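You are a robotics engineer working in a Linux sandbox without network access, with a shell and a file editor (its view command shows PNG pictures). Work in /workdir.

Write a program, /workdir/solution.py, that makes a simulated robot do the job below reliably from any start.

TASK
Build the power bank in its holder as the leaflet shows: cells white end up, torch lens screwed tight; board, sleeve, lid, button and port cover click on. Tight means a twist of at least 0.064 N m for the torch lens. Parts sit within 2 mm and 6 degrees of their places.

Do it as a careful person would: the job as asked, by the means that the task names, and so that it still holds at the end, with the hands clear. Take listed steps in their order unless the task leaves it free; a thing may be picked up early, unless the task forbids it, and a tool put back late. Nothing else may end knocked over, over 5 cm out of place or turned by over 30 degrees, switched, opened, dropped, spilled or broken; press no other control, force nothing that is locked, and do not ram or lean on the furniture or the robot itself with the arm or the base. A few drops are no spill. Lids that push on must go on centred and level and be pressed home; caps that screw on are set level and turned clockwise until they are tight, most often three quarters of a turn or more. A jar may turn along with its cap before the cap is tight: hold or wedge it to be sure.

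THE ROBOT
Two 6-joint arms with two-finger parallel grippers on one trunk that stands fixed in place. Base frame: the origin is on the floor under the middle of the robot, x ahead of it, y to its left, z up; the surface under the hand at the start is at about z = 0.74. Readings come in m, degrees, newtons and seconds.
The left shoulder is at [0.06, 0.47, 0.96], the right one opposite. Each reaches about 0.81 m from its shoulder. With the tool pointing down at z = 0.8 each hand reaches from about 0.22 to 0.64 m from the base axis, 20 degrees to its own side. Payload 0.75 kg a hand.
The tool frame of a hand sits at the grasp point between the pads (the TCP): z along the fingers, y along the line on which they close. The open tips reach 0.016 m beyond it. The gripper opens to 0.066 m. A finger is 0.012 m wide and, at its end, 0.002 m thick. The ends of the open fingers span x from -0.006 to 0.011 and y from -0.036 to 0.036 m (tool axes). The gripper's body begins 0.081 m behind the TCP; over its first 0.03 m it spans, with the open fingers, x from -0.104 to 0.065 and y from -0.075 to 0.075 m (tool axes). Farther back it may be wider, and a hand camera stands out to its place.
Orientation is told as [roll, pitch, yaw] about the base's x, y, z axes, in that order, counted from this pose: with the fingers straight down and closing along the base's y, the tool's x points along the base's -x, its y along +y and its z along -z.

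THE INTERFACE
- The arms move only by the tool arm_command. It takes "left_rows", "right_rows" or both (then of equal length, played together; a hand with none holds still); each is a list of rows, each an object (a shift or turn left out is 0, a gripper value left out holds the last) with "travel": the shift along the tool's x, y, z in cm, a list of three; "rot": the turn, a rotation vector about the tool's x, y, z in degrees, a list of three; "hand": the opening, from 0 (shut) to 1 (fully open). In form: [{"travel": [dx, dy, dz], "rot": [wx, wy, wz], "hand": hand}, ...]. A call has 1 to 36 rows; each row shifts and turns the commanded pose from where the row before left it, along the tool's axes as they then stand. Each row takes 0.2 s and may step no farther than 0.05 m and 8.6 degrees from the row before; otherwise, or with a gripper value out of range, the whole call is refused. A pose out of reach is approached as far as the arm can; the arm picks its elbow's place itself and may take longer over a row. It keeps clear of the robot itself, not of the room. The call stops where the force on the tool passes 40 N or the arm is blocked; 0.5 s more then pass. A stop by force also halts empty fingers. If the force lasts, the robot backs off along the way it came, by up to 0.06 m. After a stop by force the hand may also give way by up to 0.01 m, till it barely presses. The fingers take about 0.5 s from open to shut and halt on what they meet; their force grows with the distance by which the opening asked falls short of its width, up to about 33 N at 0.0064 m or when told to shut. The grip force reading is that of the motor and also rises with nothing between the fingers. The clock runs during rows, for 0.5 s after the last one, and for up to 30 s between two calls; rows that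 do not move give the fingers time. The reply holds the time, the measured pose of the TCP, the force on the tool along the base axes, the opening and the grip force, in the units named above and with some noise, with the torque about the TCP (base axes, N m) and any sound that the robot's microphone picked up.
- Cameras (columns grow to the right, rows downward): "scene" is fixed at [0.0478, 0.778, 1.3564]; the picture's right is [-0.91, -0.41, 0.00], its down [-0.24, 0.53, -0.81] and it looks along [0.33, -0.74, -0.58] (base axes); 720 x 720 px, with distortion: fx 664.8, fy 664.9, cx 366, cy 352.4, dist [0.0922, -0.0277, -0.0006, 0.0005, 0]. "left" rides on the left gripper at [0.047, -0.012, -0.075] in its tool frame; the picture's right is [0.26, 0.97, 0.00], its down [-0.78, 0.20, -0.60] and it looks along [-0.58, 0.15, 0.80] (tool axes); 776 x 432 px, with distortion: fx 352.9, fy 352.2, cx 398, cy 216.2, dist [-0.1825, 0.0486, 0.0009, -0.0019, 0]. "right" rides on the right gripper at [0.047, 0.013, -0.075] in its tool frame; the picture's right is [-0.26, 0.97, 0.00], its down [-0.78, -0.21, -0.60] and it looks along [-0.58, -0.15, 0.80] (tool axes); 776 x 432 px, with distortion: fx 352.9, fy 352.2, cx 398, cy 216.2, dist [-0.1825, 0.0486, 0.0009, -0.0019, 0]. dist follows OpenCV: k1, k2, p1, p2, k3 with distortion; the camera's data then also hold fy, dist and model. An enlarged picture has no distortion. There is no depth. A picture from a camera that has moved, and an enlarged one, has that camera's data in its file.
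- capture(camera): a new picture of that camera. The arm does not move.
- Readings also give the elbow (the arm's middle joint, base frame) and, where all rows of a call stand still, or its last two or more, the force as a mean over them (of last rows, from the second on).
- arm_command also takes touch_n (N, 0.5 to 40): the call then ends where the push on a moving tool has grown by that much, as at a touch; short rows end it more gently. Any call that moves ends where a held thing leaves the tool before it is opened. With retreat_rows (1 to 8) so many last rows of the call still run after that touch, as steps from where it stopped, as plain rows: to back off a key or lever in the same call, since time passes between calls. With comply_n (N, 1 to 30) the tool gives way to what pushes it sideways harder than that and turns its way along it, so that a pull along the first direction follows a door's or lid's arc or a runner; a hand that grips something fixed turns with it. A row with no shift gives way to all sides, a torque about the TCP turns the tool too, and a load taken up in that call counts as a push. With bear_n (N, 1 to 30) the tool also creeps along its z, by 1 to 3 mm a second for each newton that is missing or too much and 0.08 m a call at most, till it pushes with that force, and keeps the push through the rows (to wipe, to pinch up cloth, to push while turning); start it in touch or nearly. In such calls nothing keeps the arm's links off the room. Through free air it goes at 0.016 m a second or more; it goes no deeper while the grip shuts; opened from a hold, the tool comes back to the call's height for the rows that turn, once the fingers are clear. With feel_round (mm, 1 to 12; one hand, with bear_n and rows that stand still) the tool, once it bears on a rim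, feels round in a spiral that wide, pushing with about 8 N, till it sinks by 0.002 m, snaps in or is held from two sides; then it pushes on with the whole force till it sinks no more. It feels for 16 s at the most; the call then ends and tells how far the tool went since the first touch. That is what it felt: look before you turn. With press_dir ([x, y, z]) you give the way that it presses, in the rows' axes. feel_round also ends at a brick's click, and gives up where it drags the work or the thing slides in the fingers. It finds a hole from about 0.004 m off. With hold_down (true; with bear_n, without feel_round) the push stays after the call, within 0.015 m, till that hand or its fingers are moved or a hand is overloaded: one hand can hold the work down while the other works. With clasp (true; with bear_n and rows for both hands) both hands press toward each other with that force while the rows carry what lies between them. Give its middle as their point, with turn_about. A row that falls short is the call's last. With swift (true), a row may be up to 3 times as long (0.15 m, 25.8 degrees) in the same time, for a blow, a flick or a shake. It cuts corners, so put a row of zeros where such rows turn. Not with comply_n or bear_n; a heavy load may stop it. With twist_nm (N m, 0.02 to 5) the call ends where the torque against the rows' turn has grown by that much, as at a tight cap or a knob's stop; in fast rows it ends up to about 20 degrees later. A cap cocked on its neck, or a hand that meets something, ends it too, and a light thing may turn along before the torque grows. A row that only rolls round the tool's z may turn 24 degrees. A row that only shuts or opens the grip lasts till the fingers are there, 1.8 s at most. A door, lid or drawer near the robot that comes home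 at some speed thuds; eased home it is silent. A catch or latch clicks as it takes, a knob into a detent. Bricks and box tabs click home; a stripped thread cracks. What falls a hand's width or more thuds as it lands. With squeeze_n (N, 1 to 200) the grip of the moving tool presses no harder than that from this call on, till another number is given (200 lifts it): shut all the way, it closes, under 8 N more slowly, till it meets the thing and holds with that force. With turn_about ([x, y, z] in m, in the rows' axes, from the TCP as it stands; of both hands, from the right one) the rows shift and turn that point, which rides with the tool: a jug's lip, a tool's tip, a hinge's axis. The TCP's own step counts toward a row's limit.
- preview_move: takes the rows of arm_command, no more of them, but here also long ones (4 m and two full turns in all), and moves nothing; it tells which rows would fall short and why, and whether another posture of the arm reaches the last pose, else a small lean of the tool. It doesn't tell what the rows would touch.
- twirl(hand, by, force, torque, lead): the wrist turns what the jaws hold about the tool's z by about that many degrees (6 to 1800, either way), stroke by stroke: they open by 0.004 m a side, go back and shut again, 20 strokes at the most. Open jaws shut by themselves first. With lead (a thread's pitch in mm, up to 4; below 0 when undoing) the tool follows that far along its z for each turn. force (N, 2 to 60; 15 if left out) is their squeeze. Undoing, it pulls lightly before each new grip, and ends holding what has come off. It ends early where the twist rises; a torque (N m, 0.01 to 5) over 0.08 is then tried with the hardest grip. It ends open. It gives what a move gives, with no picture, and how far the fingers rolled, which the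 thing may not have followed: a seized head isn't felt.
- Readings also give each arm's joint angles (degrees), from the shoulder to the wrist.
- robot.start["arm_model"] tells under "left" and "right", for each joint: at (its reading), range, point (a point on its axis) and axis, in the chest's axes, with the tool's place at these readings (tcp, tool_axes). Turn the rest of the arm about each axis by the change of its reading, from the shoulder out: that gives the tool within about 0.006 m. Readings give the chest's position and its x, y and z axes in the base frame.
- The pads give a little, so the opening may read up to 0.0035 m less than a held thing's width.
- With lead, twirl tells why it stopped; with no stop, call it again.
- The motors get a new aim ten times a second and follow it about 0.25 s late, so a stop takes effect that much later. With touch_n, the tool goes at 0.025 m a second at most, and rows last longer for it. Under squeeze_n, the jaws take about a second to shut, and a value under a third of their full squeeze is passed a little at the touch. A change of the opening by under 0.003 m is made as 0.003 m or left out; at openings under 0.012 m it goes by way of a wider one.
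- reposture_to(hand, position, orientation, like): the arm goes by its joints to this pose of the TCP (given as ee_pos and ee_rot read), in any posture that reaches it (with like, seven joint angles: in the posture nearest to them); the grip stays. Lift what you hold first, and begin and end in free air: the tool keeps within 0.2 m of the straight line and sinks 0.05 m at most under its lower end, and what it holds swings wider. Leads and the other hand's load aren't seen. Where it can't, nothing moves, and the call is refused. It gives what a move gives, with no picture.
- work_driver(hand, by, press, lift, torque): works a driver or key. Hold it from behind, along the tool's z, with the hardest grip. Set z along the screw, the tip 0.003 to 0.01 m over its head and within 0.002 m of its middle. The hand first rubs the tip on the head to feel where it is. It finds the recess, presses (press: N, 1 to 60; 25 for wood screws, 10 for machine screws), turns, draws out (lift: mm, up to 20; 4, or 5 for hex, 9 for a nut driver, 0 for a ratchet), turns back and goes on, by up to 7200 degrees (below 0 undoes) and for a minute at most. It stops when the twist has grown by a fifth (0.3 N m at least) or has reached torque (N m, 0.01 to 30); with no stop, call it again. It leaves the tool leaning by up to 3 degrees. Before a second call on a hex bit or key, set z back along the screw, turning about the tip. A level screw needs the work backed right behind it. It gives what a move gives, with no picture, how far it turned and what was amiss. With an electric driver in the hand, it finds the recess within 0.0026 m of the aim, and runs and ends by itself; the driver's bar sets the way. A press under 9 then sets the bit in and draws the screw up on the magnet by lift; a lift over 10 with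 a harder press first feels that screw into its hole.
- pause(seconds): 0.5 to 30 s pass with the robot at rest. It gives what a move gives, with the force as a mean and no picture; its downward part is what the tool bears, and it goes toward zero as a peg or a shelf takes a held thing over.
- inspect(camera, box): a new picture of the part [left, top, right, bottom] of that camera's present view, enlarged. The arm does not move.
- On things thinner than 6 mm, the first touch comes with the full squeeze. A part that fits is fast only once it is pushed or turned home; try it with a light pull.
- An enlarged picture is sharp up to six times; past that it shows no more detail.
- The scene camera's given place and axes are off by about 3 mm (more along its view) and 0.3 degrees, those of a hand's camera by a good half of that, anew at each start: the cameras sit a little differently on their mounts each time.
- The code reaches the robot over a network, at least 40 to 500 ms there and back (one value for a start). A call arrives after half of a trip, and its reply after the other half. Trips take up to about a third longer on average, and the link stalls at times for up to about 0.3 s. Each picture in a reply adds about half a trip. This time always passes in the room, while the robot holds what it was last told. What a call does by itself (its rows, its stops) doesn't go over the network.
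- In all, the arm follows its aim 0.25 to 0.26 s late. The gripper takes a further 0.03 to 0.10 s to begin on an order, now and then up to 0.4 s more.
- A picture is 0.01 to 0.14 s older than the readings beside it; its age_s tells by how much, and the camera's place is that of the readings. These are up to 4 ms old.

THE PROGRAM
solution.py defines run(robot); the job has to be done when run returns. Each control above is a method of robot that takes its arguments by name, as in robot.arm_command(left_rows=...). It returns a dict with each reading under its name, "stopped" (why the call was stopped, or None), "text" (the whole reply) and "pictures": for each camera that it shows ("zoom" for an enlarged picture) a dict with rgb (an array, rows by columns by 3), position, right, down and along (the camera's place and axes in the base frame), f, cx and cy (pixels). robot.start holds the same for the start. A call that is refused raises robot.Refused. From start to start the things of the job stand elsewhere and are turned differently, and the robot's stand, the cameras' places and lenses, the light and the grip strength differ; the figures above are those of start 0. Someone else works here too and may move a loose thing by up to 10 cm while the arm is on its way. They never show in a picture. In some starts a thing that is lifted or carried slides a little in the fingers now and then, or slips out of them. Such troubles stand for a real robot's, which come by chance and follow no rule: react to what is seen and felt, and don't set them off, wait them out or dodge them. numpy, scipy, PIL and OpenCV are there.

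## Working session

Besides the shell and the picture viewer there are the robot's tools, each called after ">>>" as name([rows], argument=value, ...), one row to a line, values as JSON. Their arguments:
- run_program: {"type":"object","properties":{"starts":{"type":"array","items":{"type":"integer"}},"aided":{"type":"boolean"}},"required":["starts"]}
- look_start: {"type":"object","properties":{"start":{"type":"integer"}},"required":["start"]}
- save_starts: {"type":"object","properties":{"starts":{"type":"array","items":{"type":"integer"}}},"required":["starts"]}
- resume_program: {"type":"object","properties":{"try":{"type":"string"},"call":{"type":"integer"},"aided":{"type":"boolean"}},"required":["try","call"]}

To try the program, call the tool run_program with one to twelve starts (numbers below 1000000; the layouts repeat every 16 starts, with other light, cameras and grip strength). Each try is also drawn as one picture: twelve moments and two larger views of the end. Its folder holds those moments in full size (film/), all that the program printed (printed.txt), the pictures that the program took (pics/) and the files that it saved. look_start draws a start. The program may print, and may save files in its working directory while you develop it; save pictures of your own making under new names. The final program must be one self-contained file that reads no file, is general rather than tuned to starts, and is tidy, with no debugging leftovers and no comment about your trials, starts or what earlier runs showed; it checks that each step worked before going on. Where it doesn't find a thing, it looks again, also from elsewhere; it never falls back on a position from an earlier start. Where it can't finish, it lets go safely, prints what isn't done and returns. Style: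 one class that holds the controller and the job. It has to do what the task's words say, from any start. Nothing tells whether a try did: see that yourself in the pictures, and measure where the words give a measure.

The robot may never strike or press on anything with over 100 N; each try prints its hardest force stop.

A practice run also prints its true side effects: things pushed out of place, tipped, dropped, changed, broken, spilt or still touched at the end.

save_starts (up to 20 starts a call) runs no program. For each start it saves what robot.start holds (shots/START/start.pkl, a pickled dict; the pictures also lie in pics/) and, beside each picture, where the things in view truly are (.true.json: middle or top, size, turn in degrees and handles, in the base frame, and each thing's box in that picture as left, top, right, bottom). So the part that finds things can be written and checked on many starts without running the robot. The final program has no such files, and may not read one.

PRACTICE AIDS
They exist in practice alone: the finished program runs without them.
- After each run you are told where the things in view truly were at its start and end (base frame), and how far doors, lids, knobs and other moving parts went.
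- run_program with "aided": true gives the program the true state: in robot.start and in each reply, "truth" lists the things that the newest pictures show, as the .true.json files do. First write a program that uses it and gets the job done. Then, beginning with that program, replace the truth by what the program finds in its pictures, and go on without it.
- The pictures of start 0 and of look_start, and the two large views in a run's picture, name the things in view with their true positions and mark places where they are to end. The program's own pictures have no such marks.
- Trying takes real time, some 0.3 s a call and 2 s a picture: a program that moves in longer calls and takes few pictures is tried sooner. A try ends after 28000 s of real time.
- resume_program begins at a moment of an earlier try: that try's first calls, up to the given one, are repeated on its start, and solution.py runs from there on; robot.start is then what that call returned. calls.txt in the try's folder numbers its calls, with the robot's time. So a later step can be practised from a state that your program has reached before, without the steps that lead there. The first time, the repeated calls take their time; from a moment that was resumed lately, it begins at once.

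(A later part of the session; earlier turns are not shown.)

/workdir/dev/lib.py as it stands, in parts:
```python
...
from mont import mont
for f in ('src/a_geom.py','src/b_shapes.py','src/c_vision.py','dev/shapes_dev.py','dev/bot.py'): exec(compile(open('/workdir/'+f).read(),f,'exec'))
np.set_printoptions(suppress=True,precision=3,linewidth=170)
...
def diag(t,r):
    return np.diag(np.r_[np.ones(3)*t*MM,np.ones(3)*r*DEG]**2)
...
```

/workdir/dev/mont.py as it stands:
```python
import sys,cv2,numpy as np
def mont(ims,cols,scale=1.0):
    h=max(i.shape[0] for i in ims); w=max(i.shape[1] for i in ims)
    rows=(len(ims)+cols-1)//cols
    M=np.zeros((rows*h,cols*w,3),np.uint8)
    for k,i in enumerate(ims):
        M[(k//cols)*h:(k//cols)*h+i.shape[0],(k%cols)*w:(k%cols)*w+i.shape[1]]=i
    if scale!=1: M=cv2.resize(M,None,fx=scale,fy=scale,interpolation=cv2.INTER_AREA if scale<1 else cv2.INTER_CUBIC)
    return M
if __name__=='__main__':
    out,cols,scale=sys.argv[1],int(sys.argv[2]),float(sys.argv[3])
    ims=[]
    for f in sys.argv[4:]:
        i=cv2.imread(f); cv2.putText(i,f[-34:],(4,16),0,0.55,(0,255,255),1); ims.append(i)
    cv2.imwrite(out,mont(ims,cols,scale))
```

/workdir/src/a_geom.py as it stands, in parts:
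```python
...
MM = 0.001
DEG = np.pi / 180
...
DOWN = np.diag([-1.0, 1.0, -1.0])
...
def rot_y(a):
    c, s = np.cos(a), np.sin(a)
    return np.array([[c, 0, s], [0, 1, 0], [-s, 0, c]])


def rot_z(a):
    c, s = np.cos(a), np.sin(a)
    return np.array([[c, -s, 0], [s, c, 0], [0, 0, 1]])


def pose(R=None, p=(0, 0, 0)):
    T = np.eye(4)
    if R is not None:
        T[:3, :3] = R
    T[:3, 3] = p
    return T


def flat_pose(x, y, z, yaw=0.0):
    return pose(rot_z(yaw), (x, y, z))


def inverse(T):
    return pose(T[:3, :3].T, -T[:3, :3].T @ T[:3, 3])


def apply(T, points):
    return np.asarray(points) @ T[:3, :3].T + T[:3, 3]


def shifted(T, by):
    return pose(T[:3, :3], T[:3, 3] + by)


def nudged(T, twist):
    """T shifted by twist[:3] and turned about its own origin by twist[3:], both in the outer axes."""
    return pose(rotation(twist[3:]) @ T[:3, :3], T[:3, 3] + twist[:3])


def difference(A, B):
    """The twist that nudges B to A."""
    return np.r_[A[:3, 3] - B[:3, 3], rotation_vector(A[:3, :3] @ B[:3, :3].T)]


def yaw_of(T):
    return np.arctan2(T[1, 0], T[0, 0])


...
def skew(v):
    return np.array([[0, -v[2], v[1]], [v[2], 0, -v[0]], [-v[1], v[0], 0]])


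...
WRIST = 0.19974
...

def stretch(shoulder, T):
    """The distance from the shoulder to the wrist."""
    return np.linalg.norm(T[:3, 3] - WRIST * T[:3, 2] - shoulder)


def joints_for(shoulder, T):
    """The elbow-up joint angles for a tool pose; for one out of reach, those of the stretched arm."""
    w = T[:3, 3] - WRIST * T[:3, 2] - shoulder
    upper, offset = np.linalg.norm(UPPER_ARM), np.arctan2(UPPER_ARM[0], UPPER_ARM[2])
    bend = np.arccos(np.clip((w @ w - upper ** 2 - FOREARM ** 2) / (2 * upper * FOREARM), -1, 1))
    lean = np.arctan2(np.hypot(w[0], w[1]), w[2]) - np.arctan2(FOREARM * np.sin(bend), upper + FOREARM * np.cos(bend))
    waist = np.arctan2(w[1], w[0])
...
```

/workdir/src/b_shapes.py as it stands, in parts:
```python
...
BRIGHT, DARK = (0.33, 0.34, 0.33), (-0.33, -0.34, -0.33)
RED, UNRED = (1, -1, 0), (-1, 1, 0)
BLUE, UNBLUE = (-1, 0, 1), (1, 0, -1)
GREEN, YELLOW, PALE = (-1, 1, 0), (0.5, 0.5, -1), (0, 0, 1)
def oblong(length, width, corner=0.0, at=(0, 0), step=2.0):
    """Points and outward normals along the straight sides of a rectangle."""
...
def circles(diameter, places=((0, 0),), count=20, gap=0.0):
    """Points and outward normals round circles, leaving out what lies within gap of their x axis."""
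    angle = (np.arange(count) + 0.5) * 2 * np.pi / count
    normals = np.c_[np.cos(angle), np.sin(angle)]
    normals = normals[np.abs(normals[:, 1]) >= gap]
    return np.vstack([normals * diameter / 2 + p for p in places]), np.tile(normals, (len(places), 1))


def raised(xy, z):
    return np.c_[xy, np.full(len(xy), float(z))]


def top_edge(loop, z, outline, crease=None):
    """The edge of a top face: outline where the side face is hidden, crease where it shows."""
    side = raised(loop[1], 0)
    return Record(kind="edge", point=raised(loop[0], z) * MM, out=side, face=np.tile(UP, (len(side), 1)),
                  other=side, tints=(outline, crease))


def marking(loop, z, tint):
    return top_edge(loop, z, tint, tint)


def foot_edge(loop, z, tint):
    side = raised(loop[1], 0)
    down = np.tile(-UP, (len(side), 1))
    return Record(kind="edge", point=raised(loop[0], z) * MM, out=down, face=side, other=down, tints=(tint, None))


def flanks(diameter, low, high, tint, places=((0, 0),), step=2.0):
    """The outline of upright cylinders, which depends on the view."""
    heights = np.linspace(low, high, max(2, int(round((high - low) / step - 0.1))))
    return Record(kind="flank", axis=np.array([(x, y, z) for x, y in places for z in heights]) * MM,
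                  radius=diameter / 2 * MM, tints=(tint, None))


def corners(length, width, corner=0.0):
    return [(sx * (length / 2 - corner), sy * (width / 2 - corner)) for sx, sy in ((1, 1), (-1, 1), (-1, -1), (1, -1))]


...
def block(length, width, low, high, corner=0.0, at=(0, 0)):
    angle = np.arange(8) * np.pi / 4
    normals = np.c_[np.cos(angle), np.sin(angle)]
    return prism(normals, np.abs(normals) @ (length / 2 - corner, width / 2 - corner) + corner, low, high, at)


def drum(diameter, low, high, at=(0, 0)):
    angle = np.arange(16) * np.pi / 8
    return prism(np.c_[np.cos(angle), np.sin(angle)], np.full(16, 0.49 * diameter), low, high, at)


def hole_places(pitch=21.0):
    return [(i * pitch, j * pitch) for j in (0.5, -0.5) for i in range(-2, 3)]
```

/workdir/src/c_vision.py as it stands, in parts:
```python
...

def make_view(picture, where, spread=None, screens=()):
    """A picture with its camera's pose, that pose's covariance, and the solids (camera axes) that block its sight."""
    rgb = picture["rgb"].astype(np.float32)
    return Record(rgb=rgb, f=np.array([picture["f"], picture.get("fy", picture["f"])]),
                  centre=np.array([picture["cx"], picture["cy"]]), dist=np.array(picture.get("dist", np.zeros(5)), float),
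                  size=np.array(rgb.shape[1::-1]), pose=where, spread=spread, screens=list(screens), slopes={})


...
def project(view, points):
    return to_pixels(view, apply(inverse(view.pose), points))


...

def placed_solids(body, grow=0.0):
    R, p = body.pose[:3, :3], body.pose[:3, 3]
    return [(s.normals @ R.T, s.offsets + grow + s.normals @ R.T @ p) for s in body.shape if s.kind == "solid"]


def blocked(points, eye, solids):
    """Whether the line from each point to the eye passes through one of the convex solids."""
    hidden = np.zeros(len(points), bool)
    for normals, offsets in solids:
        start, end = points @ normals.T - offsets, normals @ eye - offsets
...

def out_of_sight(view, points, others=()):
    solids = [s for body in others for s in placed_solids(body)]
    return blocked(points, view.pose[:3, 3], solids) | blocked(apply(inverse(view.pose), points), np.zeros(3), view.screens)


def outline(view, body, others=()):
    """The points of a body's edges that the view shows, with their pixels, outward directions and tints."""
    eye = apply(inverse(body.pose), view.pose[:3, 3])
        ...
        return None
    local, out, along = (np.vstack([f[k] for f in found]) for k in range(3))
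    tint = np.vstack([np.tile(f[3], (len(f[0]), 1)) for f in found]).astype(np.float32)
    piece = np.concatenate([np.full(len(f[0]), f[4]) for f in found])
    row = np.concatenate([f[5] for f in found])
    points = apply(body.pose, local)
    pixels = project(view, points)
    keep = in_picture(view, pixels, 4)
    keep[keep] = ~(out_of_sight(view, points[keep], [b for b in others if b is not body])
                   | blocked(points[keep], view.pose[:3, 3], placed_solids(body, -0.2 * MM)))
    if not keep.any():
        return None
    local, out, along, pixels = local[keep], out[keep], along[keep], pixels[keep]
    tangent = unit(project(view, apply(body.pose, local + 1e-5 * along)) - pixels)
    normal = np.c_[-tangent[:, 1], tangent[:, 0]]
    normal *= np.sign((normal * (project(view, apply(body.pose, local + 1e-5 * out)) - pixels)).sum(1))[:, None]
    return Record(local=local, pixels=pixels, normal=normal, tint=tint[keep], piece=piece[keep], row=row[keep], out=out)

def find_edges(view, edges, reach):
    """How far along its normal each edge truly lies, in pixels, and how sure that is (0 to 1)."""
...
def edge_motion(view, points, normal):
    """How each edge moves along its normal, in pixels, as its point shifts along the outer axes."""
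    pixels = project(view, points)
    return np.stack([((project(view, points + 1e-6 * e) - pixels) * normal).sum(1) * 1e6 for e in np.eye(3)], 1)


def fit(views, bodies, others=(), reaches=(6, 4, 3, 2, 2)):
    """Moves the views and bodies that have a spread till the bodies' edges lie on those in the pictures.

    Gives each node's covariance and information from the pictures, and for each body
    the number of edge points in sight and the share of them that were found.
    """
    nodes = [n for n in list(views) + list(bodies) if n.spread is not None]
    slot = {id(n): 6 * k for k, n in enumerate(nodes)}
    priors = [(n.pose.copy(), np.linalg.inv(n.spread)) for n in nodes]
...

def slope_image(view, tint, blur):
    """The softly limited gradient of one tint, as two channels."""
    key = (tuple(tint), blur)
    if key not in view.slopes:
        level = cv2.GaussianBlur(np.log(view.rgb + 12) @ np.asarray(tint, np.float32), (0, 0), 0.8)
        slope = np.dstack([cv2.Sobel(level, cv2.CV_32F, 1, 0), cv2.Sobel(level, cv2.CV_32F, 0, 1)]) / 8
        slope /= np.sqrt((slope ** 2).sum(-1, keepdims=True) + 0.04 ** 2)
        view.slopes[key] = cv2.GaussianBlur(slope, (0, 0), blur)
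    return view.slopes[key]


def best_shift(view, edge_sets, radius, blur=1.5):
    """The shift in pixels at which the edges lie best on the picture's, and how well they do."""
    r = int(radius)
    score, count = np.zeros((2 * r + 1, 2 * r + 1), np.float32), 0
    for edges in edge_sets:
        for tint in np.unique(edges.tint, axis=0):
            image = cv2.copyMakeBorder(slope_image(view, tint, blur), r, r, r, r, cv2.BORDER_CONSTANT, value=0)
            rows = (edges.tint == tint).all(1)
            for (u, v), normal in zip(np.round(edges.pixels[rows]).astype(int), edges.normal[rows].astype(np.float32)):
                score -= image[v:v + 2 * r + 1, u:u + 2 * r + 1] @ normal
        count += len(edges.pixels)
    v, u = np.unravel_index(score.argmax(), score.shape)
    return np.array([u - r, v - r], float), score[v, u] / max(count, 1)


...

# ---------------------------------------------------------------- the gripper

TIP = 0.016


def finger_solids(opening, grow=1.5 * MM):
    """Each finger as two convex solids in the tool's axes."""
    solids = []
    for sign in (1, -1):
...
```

```bash
cd /workdir; mkdir -p old; cp src/c_vision.py old/c_vision_multi.py; sed -i "s#'src/c_vision.py'#'old/c_vision_multi.py'#" dev/lib.py
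python3 - <<'E'
s=open('src/a_geom.py').read()
s=s.replace('''def yaw_of(T):''','''def lever(origin, point):
    """Turns a twist about one point into the same motion told about another."""
    L = np.eye(6)
    L[:3, 3:] = -skew(point - origin)
    return L


def turned_axes(T):
    """Turns a twist in T's axes into one in the outer axes."""
    return np.kron(np.eye(2), T[:3, :3])


def spread_of(shift, turn):
    """The covariance of a twist from its standard deviations in mm and degrees."""
    return np.diag(np.r_[np.broadcast_to(shift, 3) * MM, np.broadcast_to(turn, 3) * DEG] ** 2)


def yaw_of(T):''')
s=s.replace('''def stretch(shoulder, T):
    """The distance from the shoulder to the wrist."""
    return np.linalg.norm(T[:3, 3] - WRIST * T[:3, 2] - shoulder)
''','''def stretch(shoulder, T):
    """The distance from the shoulder to the wrist."""
    return np.linalg.norm(T[..., :3, 3] - WRIST * T[..., :3, 2] - shoulder, axis=-1)


def drawn_in(shoulder, T, reach):
    """T shifted level toward the shoulder till it is within reach."""
    w = T[:3, 3] - WRIST * T[:3, 2] - shoulder
    room = np.sqrt(max(reach ** 2 - w[2] ** 2, 0.01))
    return shifted(T, np.r_[w[:2], 0] * min(room / np.hypot(w[0], w[1]) - 1, 0))
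''')
open('src/a_geom.py','w').write(s)

s=open('src/c_vision.py').read()
a=s.index('def fit(views'); b=s.index('def slope_image')
s=s[:a]+'''def fit(view, body, others, expected, spread, reaches=(5, 3, 2)):
    """Moves a body from where it stands till its edges lie on those in the picture.

    Gives its pose and covariance, how many edge points are in sight and the share of them that was found.
    """
    body = Record(shape=body.shape, pose=body.pose)
    firmness = np.linalg.inv(spread)
    for reach in reaches:
        edges = outline(view, body, others)
        if edges is None:
            return Record(pose=expected, spread=spread, count=0, share=0.0)
        offset, sure = find_edges(view, edges, reach)
        goal = (edges.pixels * edges.normal).sum(1) + offset
        groups = (edges.piece[:, None] == np.unique(edges.piece)).astype(float)
        bloat = np.zeros(groups.shape[1])
        for scale in (0.6 * reach, 0.4 * reach, 0.3 * reach):
            points = apply(body.pose, edges.local)
            miss = goal - (project(view, points) * edges.normal).sum(1)
            motion = edge_motion(view, points, edges.normal)
            J = np.c_[motion, np.cross(points - body.pose[:3, 3], motion)]
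            for _ in range(2):
                left = miss - groups @ bloat
                weight = sure / (1 + (left / scale) ** 2) ** 2 / EDGE_NOISE ** 2
                hold = weight @ groups + 1 / EDGE_BLOAT ** 2
                bloat = (weight * miss) @ groups / hold
            shared = (J * weight[:, None]).T @ groups
            H = (J * weight[:, None]).T @ J - (shared / hold) @ shared.T + firmness
            pull = J.T @ (weight * miss) - shared @ bloat + firmness @ difference(expected, body.pose)
            body.pose = nudged(body.pose, np.linalg.solve(H, pull))
    return Record(pose=body.pose, spread=np.linalg.inv(H), count=len(left), share=((sure > 0.3) & (np.abs(left) < 1.0)).mean())


'''+s[b:]
a=s.index('def best_shift'); b=s.index('# ---------------------------------------------------------------- the gripper')
s=s[:a]+'''def shift_scores(view, edges, radius, blur):
    """How well the edges lie on the picture's for each shift of up to radius pixels."""
    score = np.zeros((2 * radius + 1, 2 * radius + 1), np.float32)
    for tint in np.unique(edges.tint, axis=0):
        image = cv2.copyMakeBorder(slope_image(view, tint, blur), radius, radius, radius, radius, cv2.BORDER_CONSTANT, value=0)
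        rows = (edges.tint == tint).all(1)
        for (u, v), normal in zip(np.round(edges.pixels[rows]).astype(int), edges.normal[rows].astype(np.float32)):
            score -= image[v:v + 2 * radius + 1, u:u + 2 * radius + 1] @ normal
    return score / (len(edges.pixels) + 5)


def rough_fit(view, body, others, spread):
    """The pose, within the given spread, at which the body's edges lie about on those in the picture."""
    turn = np.sqrt(spread[5, 5])
    steps = int(2.2 * turn / (4 * DEG))
    best = (-np.inf, body.pose)
    for angle in np.arange(-steps, steps + 1) * 4 * DEG:
        guess = Record(shape=body.shape, pose=nudged(body.pose, spread[5] / spread[5, 5] * angle))
        edges = outline(view, guess, others)
        if edges is None:
            continue
        rest = spread - np.outer(spread[5], spread[5]) / (spread[5, 5] + (2 * DEG) ** 2)
        middle = apply(guess.pose, edges.local.mean(0))
        J = edge_motion(view, np.array([middle, middle]), np.eye(2)) @ lever(guess.pose[:3, 3], middle)[:3]
        scatter = J @ rest @ J.T + np.eye(2)
        radius = int(min(3.5 * np.sqrt(np.linalg.eigvalsh(scatter)[1]), 90))
        if radius < 6 and not steps:
            break
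        shifts = np.stack(np.meshgrid(*[np.arange(-radius, radius + 1.0)] * 2), -1)
        surprise = (shifts @ np.linalg.inv(scatter) * shifts).sum(-1) + (angle / turn) ** 2
        score = shift_scores(view, edges, radius, 1.5) * np.exp(-0.02 * surprise)
        if score.max() > best[0]:
            shift = shifts.reshape(-1, 2)[score.argmax()]
            best = (score.max(), nudged(guess.pose, rest @ J.T @ np.linalg.solve(scatter, shift)))
    return best[1]


'''+s[b:]
s=s.replace('''def make_view(picture, where, spread=None, screens=()):
    """A picture with its camera's pose, that pose's covariance, and the solids (camera axes) that block its sight."""''','''EDGE_NOISE, EDGE_BLOAT = 0.7, 0.25


def make_view(picture, where, screens=()):
    """A picture with its camera's pose and the solids (camera axes) that block its sight."""''').replace('pose=where, spread=spread, screens','pose=where, screens')
s=s.replace('''def placed_solids(body, grow=0.0):
    R, p = body.pose[:3, :3], body.pose[:3, 3]
    return [(s.normals @ R.T, s.offsets + grow + s.normals @ R.T @ p) for s in body.shape if s.kind == "solid"]
''','''def placed_solids(body, grow=0.0):
    R, p = body.pose[:3, :3], body.pose[:3, 3]
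    return [(s.normals @ R.T, s.offsets + grow + s.normals @ R.T @ p) for s in body.shape if s.kind == "solid"]


def clearance(points, solids):
    """About how far the nearest point stays from the solids; below 0 where one is inside."""
    return min([(points @ normals.T - offsets).max(1).min() for normals, offsets in solids], default=1.0)
''')
s=s.replace('''def out_of_sight(view, points, others=()):
    solids = [s for body in others for s in placed_solids(body)]
    return blocked(points, view.pose[:3, 3], solids) | blocked(apply(inverse(view.pose), points), np.zeros(3), view.screens)


def outline(view, body, others=()):
    """The points of a body's edges that the view shows, with their pixels, outward directions and tints."""''','''def out_of_sight(view, points, solids):
    return blocked(points, view.pose[:3, 3], solids) | blocked(apply(inverse(view.pose), points), np.zeros(3), view.screens)


def outline(view, body, others=()):
    """The points of a body's edges that the other solids leave in view, with their pixels, outward directions and tints."""''')
s=s.replace('''    keep[keep] = ~(out_of_sight(view, points[keep], [b for b in others if b is not body])
                   | blocked(points[keep], view.pose[:3, 3], placed_solids(body, -0.2 * MM)))''','''    keep[keep] = ~out_of_sight(view, points[keep], list(others) + placed_solids(body, -0.2 * MM))''')
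s=s.replace('''TIP = 0.016

''','''TIP = 0.016
TIP_MIDDLE = np.array([0.0025, 0.0, TIP])
TIP_HALF_WIDTH = 0.0055
FULL_OPENING = 0.066

''')
s+='''

def finger_points(opening):
    points = []
    for back in (0, 0.004, 0.009, 0.015, 0.023, 0.032, 0.043, 0.055, 0.07, 0.085):
        half, thick = min(TIP_HALF_WIDTH + 0.29 * back + 0.008 * (back > 0.06), 0.031), min(0.002 + 0.42 * back, 0.026)
        points += [(TIP_MIDDLE[0] + x * half, side * (opening / 2 + y), TIP - back)
                   for x in (-1, 0, 1) for y in (0, thick) for side in (1, -1)]
    return np.array(points)


def grid_points(xs, ys, zs):
    return np.stack(np.meshgrid(xs, ys, zs), -1).reshape(-1, 3) * MM


BODY_POINTS = np.vstack([
    grid_points((-25, 0, 25), np.linspace(-76, 76, 11), (-81, -112)),
    grid_points((36, 52, 68), (-30, -15, 0, 15, 30), (-70, -88, -106)),
    grid_points((-50, -68, -86, -104), (-24, -8, 8, 24), (-102,)),
    grid_points((-115,), (-24, -8, 8, 24), (-125, -150, -175)),
    grid_points((-45, 45), (-40, 0, 40), (-130, -165, -200, -240))])
'''
open('src/c_vision.py','w').write(s)
E
cat > src/d_parts.py <<'E'


# ---------------------------------------------------------------- the parts

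def grip_site(width, tip, low=None, slides=(0,), at=(0, 0), turn=0.0, cost=0.0):
    """Where a part can be held (mm): the fingertips' height, the lowest that a leaning tip may come, and shifts along the site."""
    return Record(width=width * MM, tip=tip * MM, low=(tip - 9 if low is None else low) * MM, slides=np.array(slides) * MM,
                  at=np.array(at) * MM, turn=turn * DEG, cost=cost)


ROUND = 24
LONG = (0, -15, 15, -30, 30, -40, 40)
KINDS = {
    "holder": Record(size=(160, 91, 17.5), turns=2, sites=[]),
    "blue": Record(size=(106, 43, 2), turns=2, sites=[grip_site(43, -0.8, -4, LONG)]),
    "deep": Record(size=(107, 44, 24), turns=2, sites=[grip_site(44, 14, 10, LONG)]),
    "cell": Record(size=(18, 18, 65), turns=ROUND, sites=[grip_site(18, 55)]),
    "shallow": Record(size=(107, 44, 11), turns=2, sites=[grip_site(44, 4, 1.5, LONG)]),
    "red": Record(size=(100, 38, 10), turns=2, sites=[grip_site(11.5, 4.5, 3, (0, -5, 5)), grip_site(23.5, 4.5, 3, turn=90, cost=0.5)]),
    "board": Record(size=(96, 38, 14), turns=1, sites=[grip_site(37.5, 2.5, 1.2, LONG)]),
    "sleeve": Record(size=(114, 51, 82), turns=1, sites=[grip_site(51.3, 70, None, LONG)]),
    "lid": Record(size=(114, 51, 22), turns=1, sites=[grip_site(51.3, 9, 6, LONG)]),
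    "lens": Record(size=(27, 27, 12), turns=ROUND, sites=[grip_site(27, 4.5, 2)]),
    "button": Record(size=(13, 13, 9), turns=ROUND, sites=[grip_site(12.8, 5.5, 4.5)]),
    "cover": Record(size=(28, 20, 8), turns=2, sites=[grip_site(20.2, 4.8, 3.5), grip_site(28, 4.8, 3.5, turn=90, cost=0.3)]),
}
LEANS = np.array([0, 8, -8, 16, -16, 24, -24, 32, -32, 40, -40]) * DEG


def grips_of(kind):
    """The ways to hold a part: the tool's pose in the part's axes, the width held and a cost."""
    grips = []
    for site in KINDS[kind].sites:
        for side in (0, np.pi) if KINDS[kind].turns == 1 else (0,):
            for lean in LEANS:
                for slide in site.slides:
                    R = rot_z(site.turn + side) @ DOWN @ rot_y(lean)
                    tip = np.r_[site.at + slide * rot_z(site.turn)[:2, 0], max(site.tip, site.low + TIP_HALF_WIDTH * abs(np.sin(lean)))]
                    grips.append(Record(pose=pose(R, tip - R @ TIP_MIDDLE), width=site.width, lean=lean,
                                        cost=site.cost + (abs(lean - 5 * DEG) / (24 * DEG)) ** 2 + (slide / 0.025) ** 2))
    return sorted(grips, key=lambda grip: grip.cost)


def symmetries(kind):
    return [flat_pose(0, 0, 0, 2 * np.pi * k / KINDS[kind].turns) for k in range(KINDS[kind].turns)]


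def hull_points(kind):
    length, width, height = KINDS[kind].size
    if KINDS[kind].turns == ROUND:
        ring = circles(width, count=8)[0]
    else:
        ring = oblong(length, width, -0.8, step=13)[0]
    return np.vstack([raised(ring, z) for z in np.linspace(0, height, 2 + int(height // 25))]) * MM
E
cat > dev/shapes2.py <<'E'

DIM=dict(sx=144.,sy=74.,sd=5.7,sz=6.85,hz=6.2,tl=110.9,tw=47.8,tz=17.45,til=108.,tiw=45.,tfz=8.5,
 dl=107.,dw=44.,dh=24.,dd=18.9,cd=17.8,ch=64.6,cw=14.5,ct=17.7,cb=7.,bl=106.1,bw=43.1,bh=1.3,bp=11.9,bz=1.85,
 rl=99.9,rw=37.9,rh=1.6,rd=5.,rdz=1.75,rcl=23.3,rcw=11.4,rcz=9.8,rpx=34.,rpd=5.7,rpz=9.8,
 sl=106.8,sw=43.9,sh=11.3,shd=12.8,shz=9.3,srl=105.8,srw=43.4,
 vl=114.1,vw=51.3,vh=82.,vil=110.9,viw=47.8,vc=3.,
 ll=114.3,lw=51.4,lh=16.,lbx=-38.,lbd=18.2,lbz=22.,lyd=5.9,lyz=22.1,lhx=-12.,lhd=13.6,lpx=35.,lpl=24.7,lpw=16.7,lsz=4.,
 ol=95.9,ow=37.5,oh=5.7,obx=-38.,obd=13.6,obz=10.,oyd=5.,oyz=10.8,ocl=18.,ocw=12.,ocz=12.,ocx=0.,
 nd=27.1,nh=12.,ng=20.3,kl=28.05,kw=20.2,kh=8.3,kt=3.1,ud=12.8,uh=9.)
def shapes(D):
    D=Record(**D); S={}; H=hole_places()
    screws=corners(D.sx,D.sy)
    S['holder']=[top_edge(circles(D.sd,screws,12),D.sz,BLUE),foot_edge(circles(D.sd,screws,12),D.hz,BLUE),
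        top_edge(oblong(D.tl,D.tw,2),D.tz,DARK),hole_edge(oblong(D.til,D.tiw,1),D.tz,None,DARK),
        *walls(D.tl,D.tw,5,D.tz,1.5),block(91,68,0,8),block(132,40,0,8)]
    S['deep']=[top_edge(oblong(D.dl,D.dw),D.dh,RED,BRIGHT),foot_edge(oblong(D.dl,D.dw),0,RED),marking(circles(D.dd,H),D.dh,DARK),
        flanks(0.1,2,22,RED,corners(D.dl,D.dw)),block(D.dl,D.dw,0,D.dh)]
    S['cell']=[flanks(D.cd,3,62,GREEN),foot_edge(circles(D.cd),0.5,GREEN),marking(circles(D.cw),D.ch,(1,0,0)),top_edge(circles(D.ct),D.ch-0.3,GREEN),drum(D.cd,0,D.ch)]
    S['blue']=[top_edge(oblong(D.bl,D.bw),D.bh,BLUE),foot_edge(oblong(D.bl,D.bw),0,BLUE),marking(circles(D.bp,H,gap=0.55),D.bz,(1,0,0)),block(D.bl,D.bw,0,D.bh)]
    posts=[(D.rpx,0),(-D.rpx,0)]
    S['red']=[top_edge(oblong(D.rl,D.rw),D.rh,RED),foot_edge(oblong(D.rl,D.rw),0,RED),marking(circles(D.rd,H,10),D.rdz,UNRED),
        top_edge(oblong(D.rcl,D.rcw),D.rcz,(-1,0,0)),foot_edge(oblong(D.rcl,D.rcw),D.rh,(-1,0,0)),top_edge(circles(D.rpd,posts,12),D.rpz,UNRED),
        block(D.rl,D.rw,0,D.rh),block(D.rcl,D.rcw,0,D.rcz)]+[drum(D.rpd,0,D.rpz,p) for p in posts]
    S['shallow']=[marking(circles(D.shd,H),D.shz,DARK),foot_edge(oblong(D.sl,D.sw),0,BLUE),top_edge(oblong(D.srl,D.srw,2),D.sh,BLUE),
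        block(D.sl,D.sw,0,D.shz),*walls(D.srl,D.srw,0,D.sh,2.2)]
    S['sleeve']=[top_edge(oblong(D.vl,D.vw,3),D.vh,BLUE,PALE),marking(oblong(D.vil,D.viw,2),D.vh,(0,0,-1)),foot_edge(oblong(D.vl,D.vw,3),0,BLUE),
        flanks(2*D.vc,3,79,BLUE,corners(D.vl,D.vw,D.vc)),*walls(D.vl,D.vw,0,D.vh,1.6,D.vc)]
    S['lid']=[top_edge(oblong(D.ll,D.lw,3),D.lh,DARK,BRIGHT),foot_edge(oblong(D.ll,D.lw,3),D.lsz,DARK),
        top_edge(circles(D.lbd,[(D.lbx,0)],24),D.lbz,BRIGHT),marking(circles(D.lyd,[(D.lbx,0)],16),D.lyz,YELLOW),
        top_edge(circles(D.lhd,[(D.lhx,0)]),D.lh,DARK),top_edge(oblong(D.lpl,D.lpw,at=(D.lpx,0)),D.lh,DARK),
        block(D.ll,D.lw,D.lsz,D.lh,3),drum(D.lbd,0,D.lbz,(D.lbx,0))]
    S['board']=[top_edge(oblong(D.ol,D.ow,2),D.oh,GREEN),foot_edge(oblong(D.ol,D.ow,2),D.oh-1.6,GREEN),top_edge(circles(D.obd,[(D.obx,0)]),D.obz,RED),
        marking(circles(D.oyd,[(D.obx,0)],14),D.oyz,YELLOW),top_edge(oblong(D.ocl,D.ocw,at=(D.ocx,0)),D.ocz,RED),foot_edge(oblong(D.ocl,D.ocw,at=(D.ocx,0)),D.oh,RED),
        block(D.ol,D.ow,D.oh-1.6,D.oh,2),block(D.ocl,D.ocw,5,D.ocz,at=(D.ocx,0)),drum(D.obd,5,D.obz,(D.obx,0)),block(6,13,5,14,at=(24,0)),block(6,13,5,14,at=(38,0)),block(6,6,5,11,at=(-16,0))]
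    S['lens']=[marking(circles(D.ng,count=32),D.nh,BRIGHT),top_edge(circles(D.nd,count=40),D.nh,BLUE,BLUE),drum(D.nd,0,D.nh)]
    S['cover']=[top_edge(oblong(D.kl,D.kw,1,step=1),D.kh,BLUE),foot_edge(oblong(D.kl,D.kw,1,step=1),D.kh-D.kt,BLUE),block(D.kl,D.kw,D.kh-D.kt,D.kh,1)]
    S['button']=[top_edge(circles(D.ud,count=32),D.uh-0.5,RED),foot_edge(circles(D.ud,count=32),0,RED),flanks(D.ud,1,8,RED,step=1),drum(D.ud,0,D.uh)]
    return S
SHAPES=shapes(DIM)
E
python3 - <<'E'
s=open('/workdir/src/b_shapes.py').read()
s=s.replace('''def marking(loop, z, tint):''','''def hole_edge(loop, z, near, far):
    """The edge of an opening in a top face: near where its wall is hidden, far where the wall shows."""
    edge = top_edge(loop, z, near, far)
    edge.other = -edge.out
    return edge


def marking(loop, z, tint):''')
s=s.replace('''def drum(''','''def walls(length, width, low, high, thick, corner=0.0):
    return ([block(length - corner, thick, low, high, at=(0, side * (width - thick) / 2)) for side in (1, -1)]
            + [block(thick, width - corner, low, high, at=(side * (length - thick) / 2, 0)) for side in (1, -1)])


def drum(''')
open('/workdir/src/b_shapes.py','w').write(s)
E
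```

```text
(no output)
```

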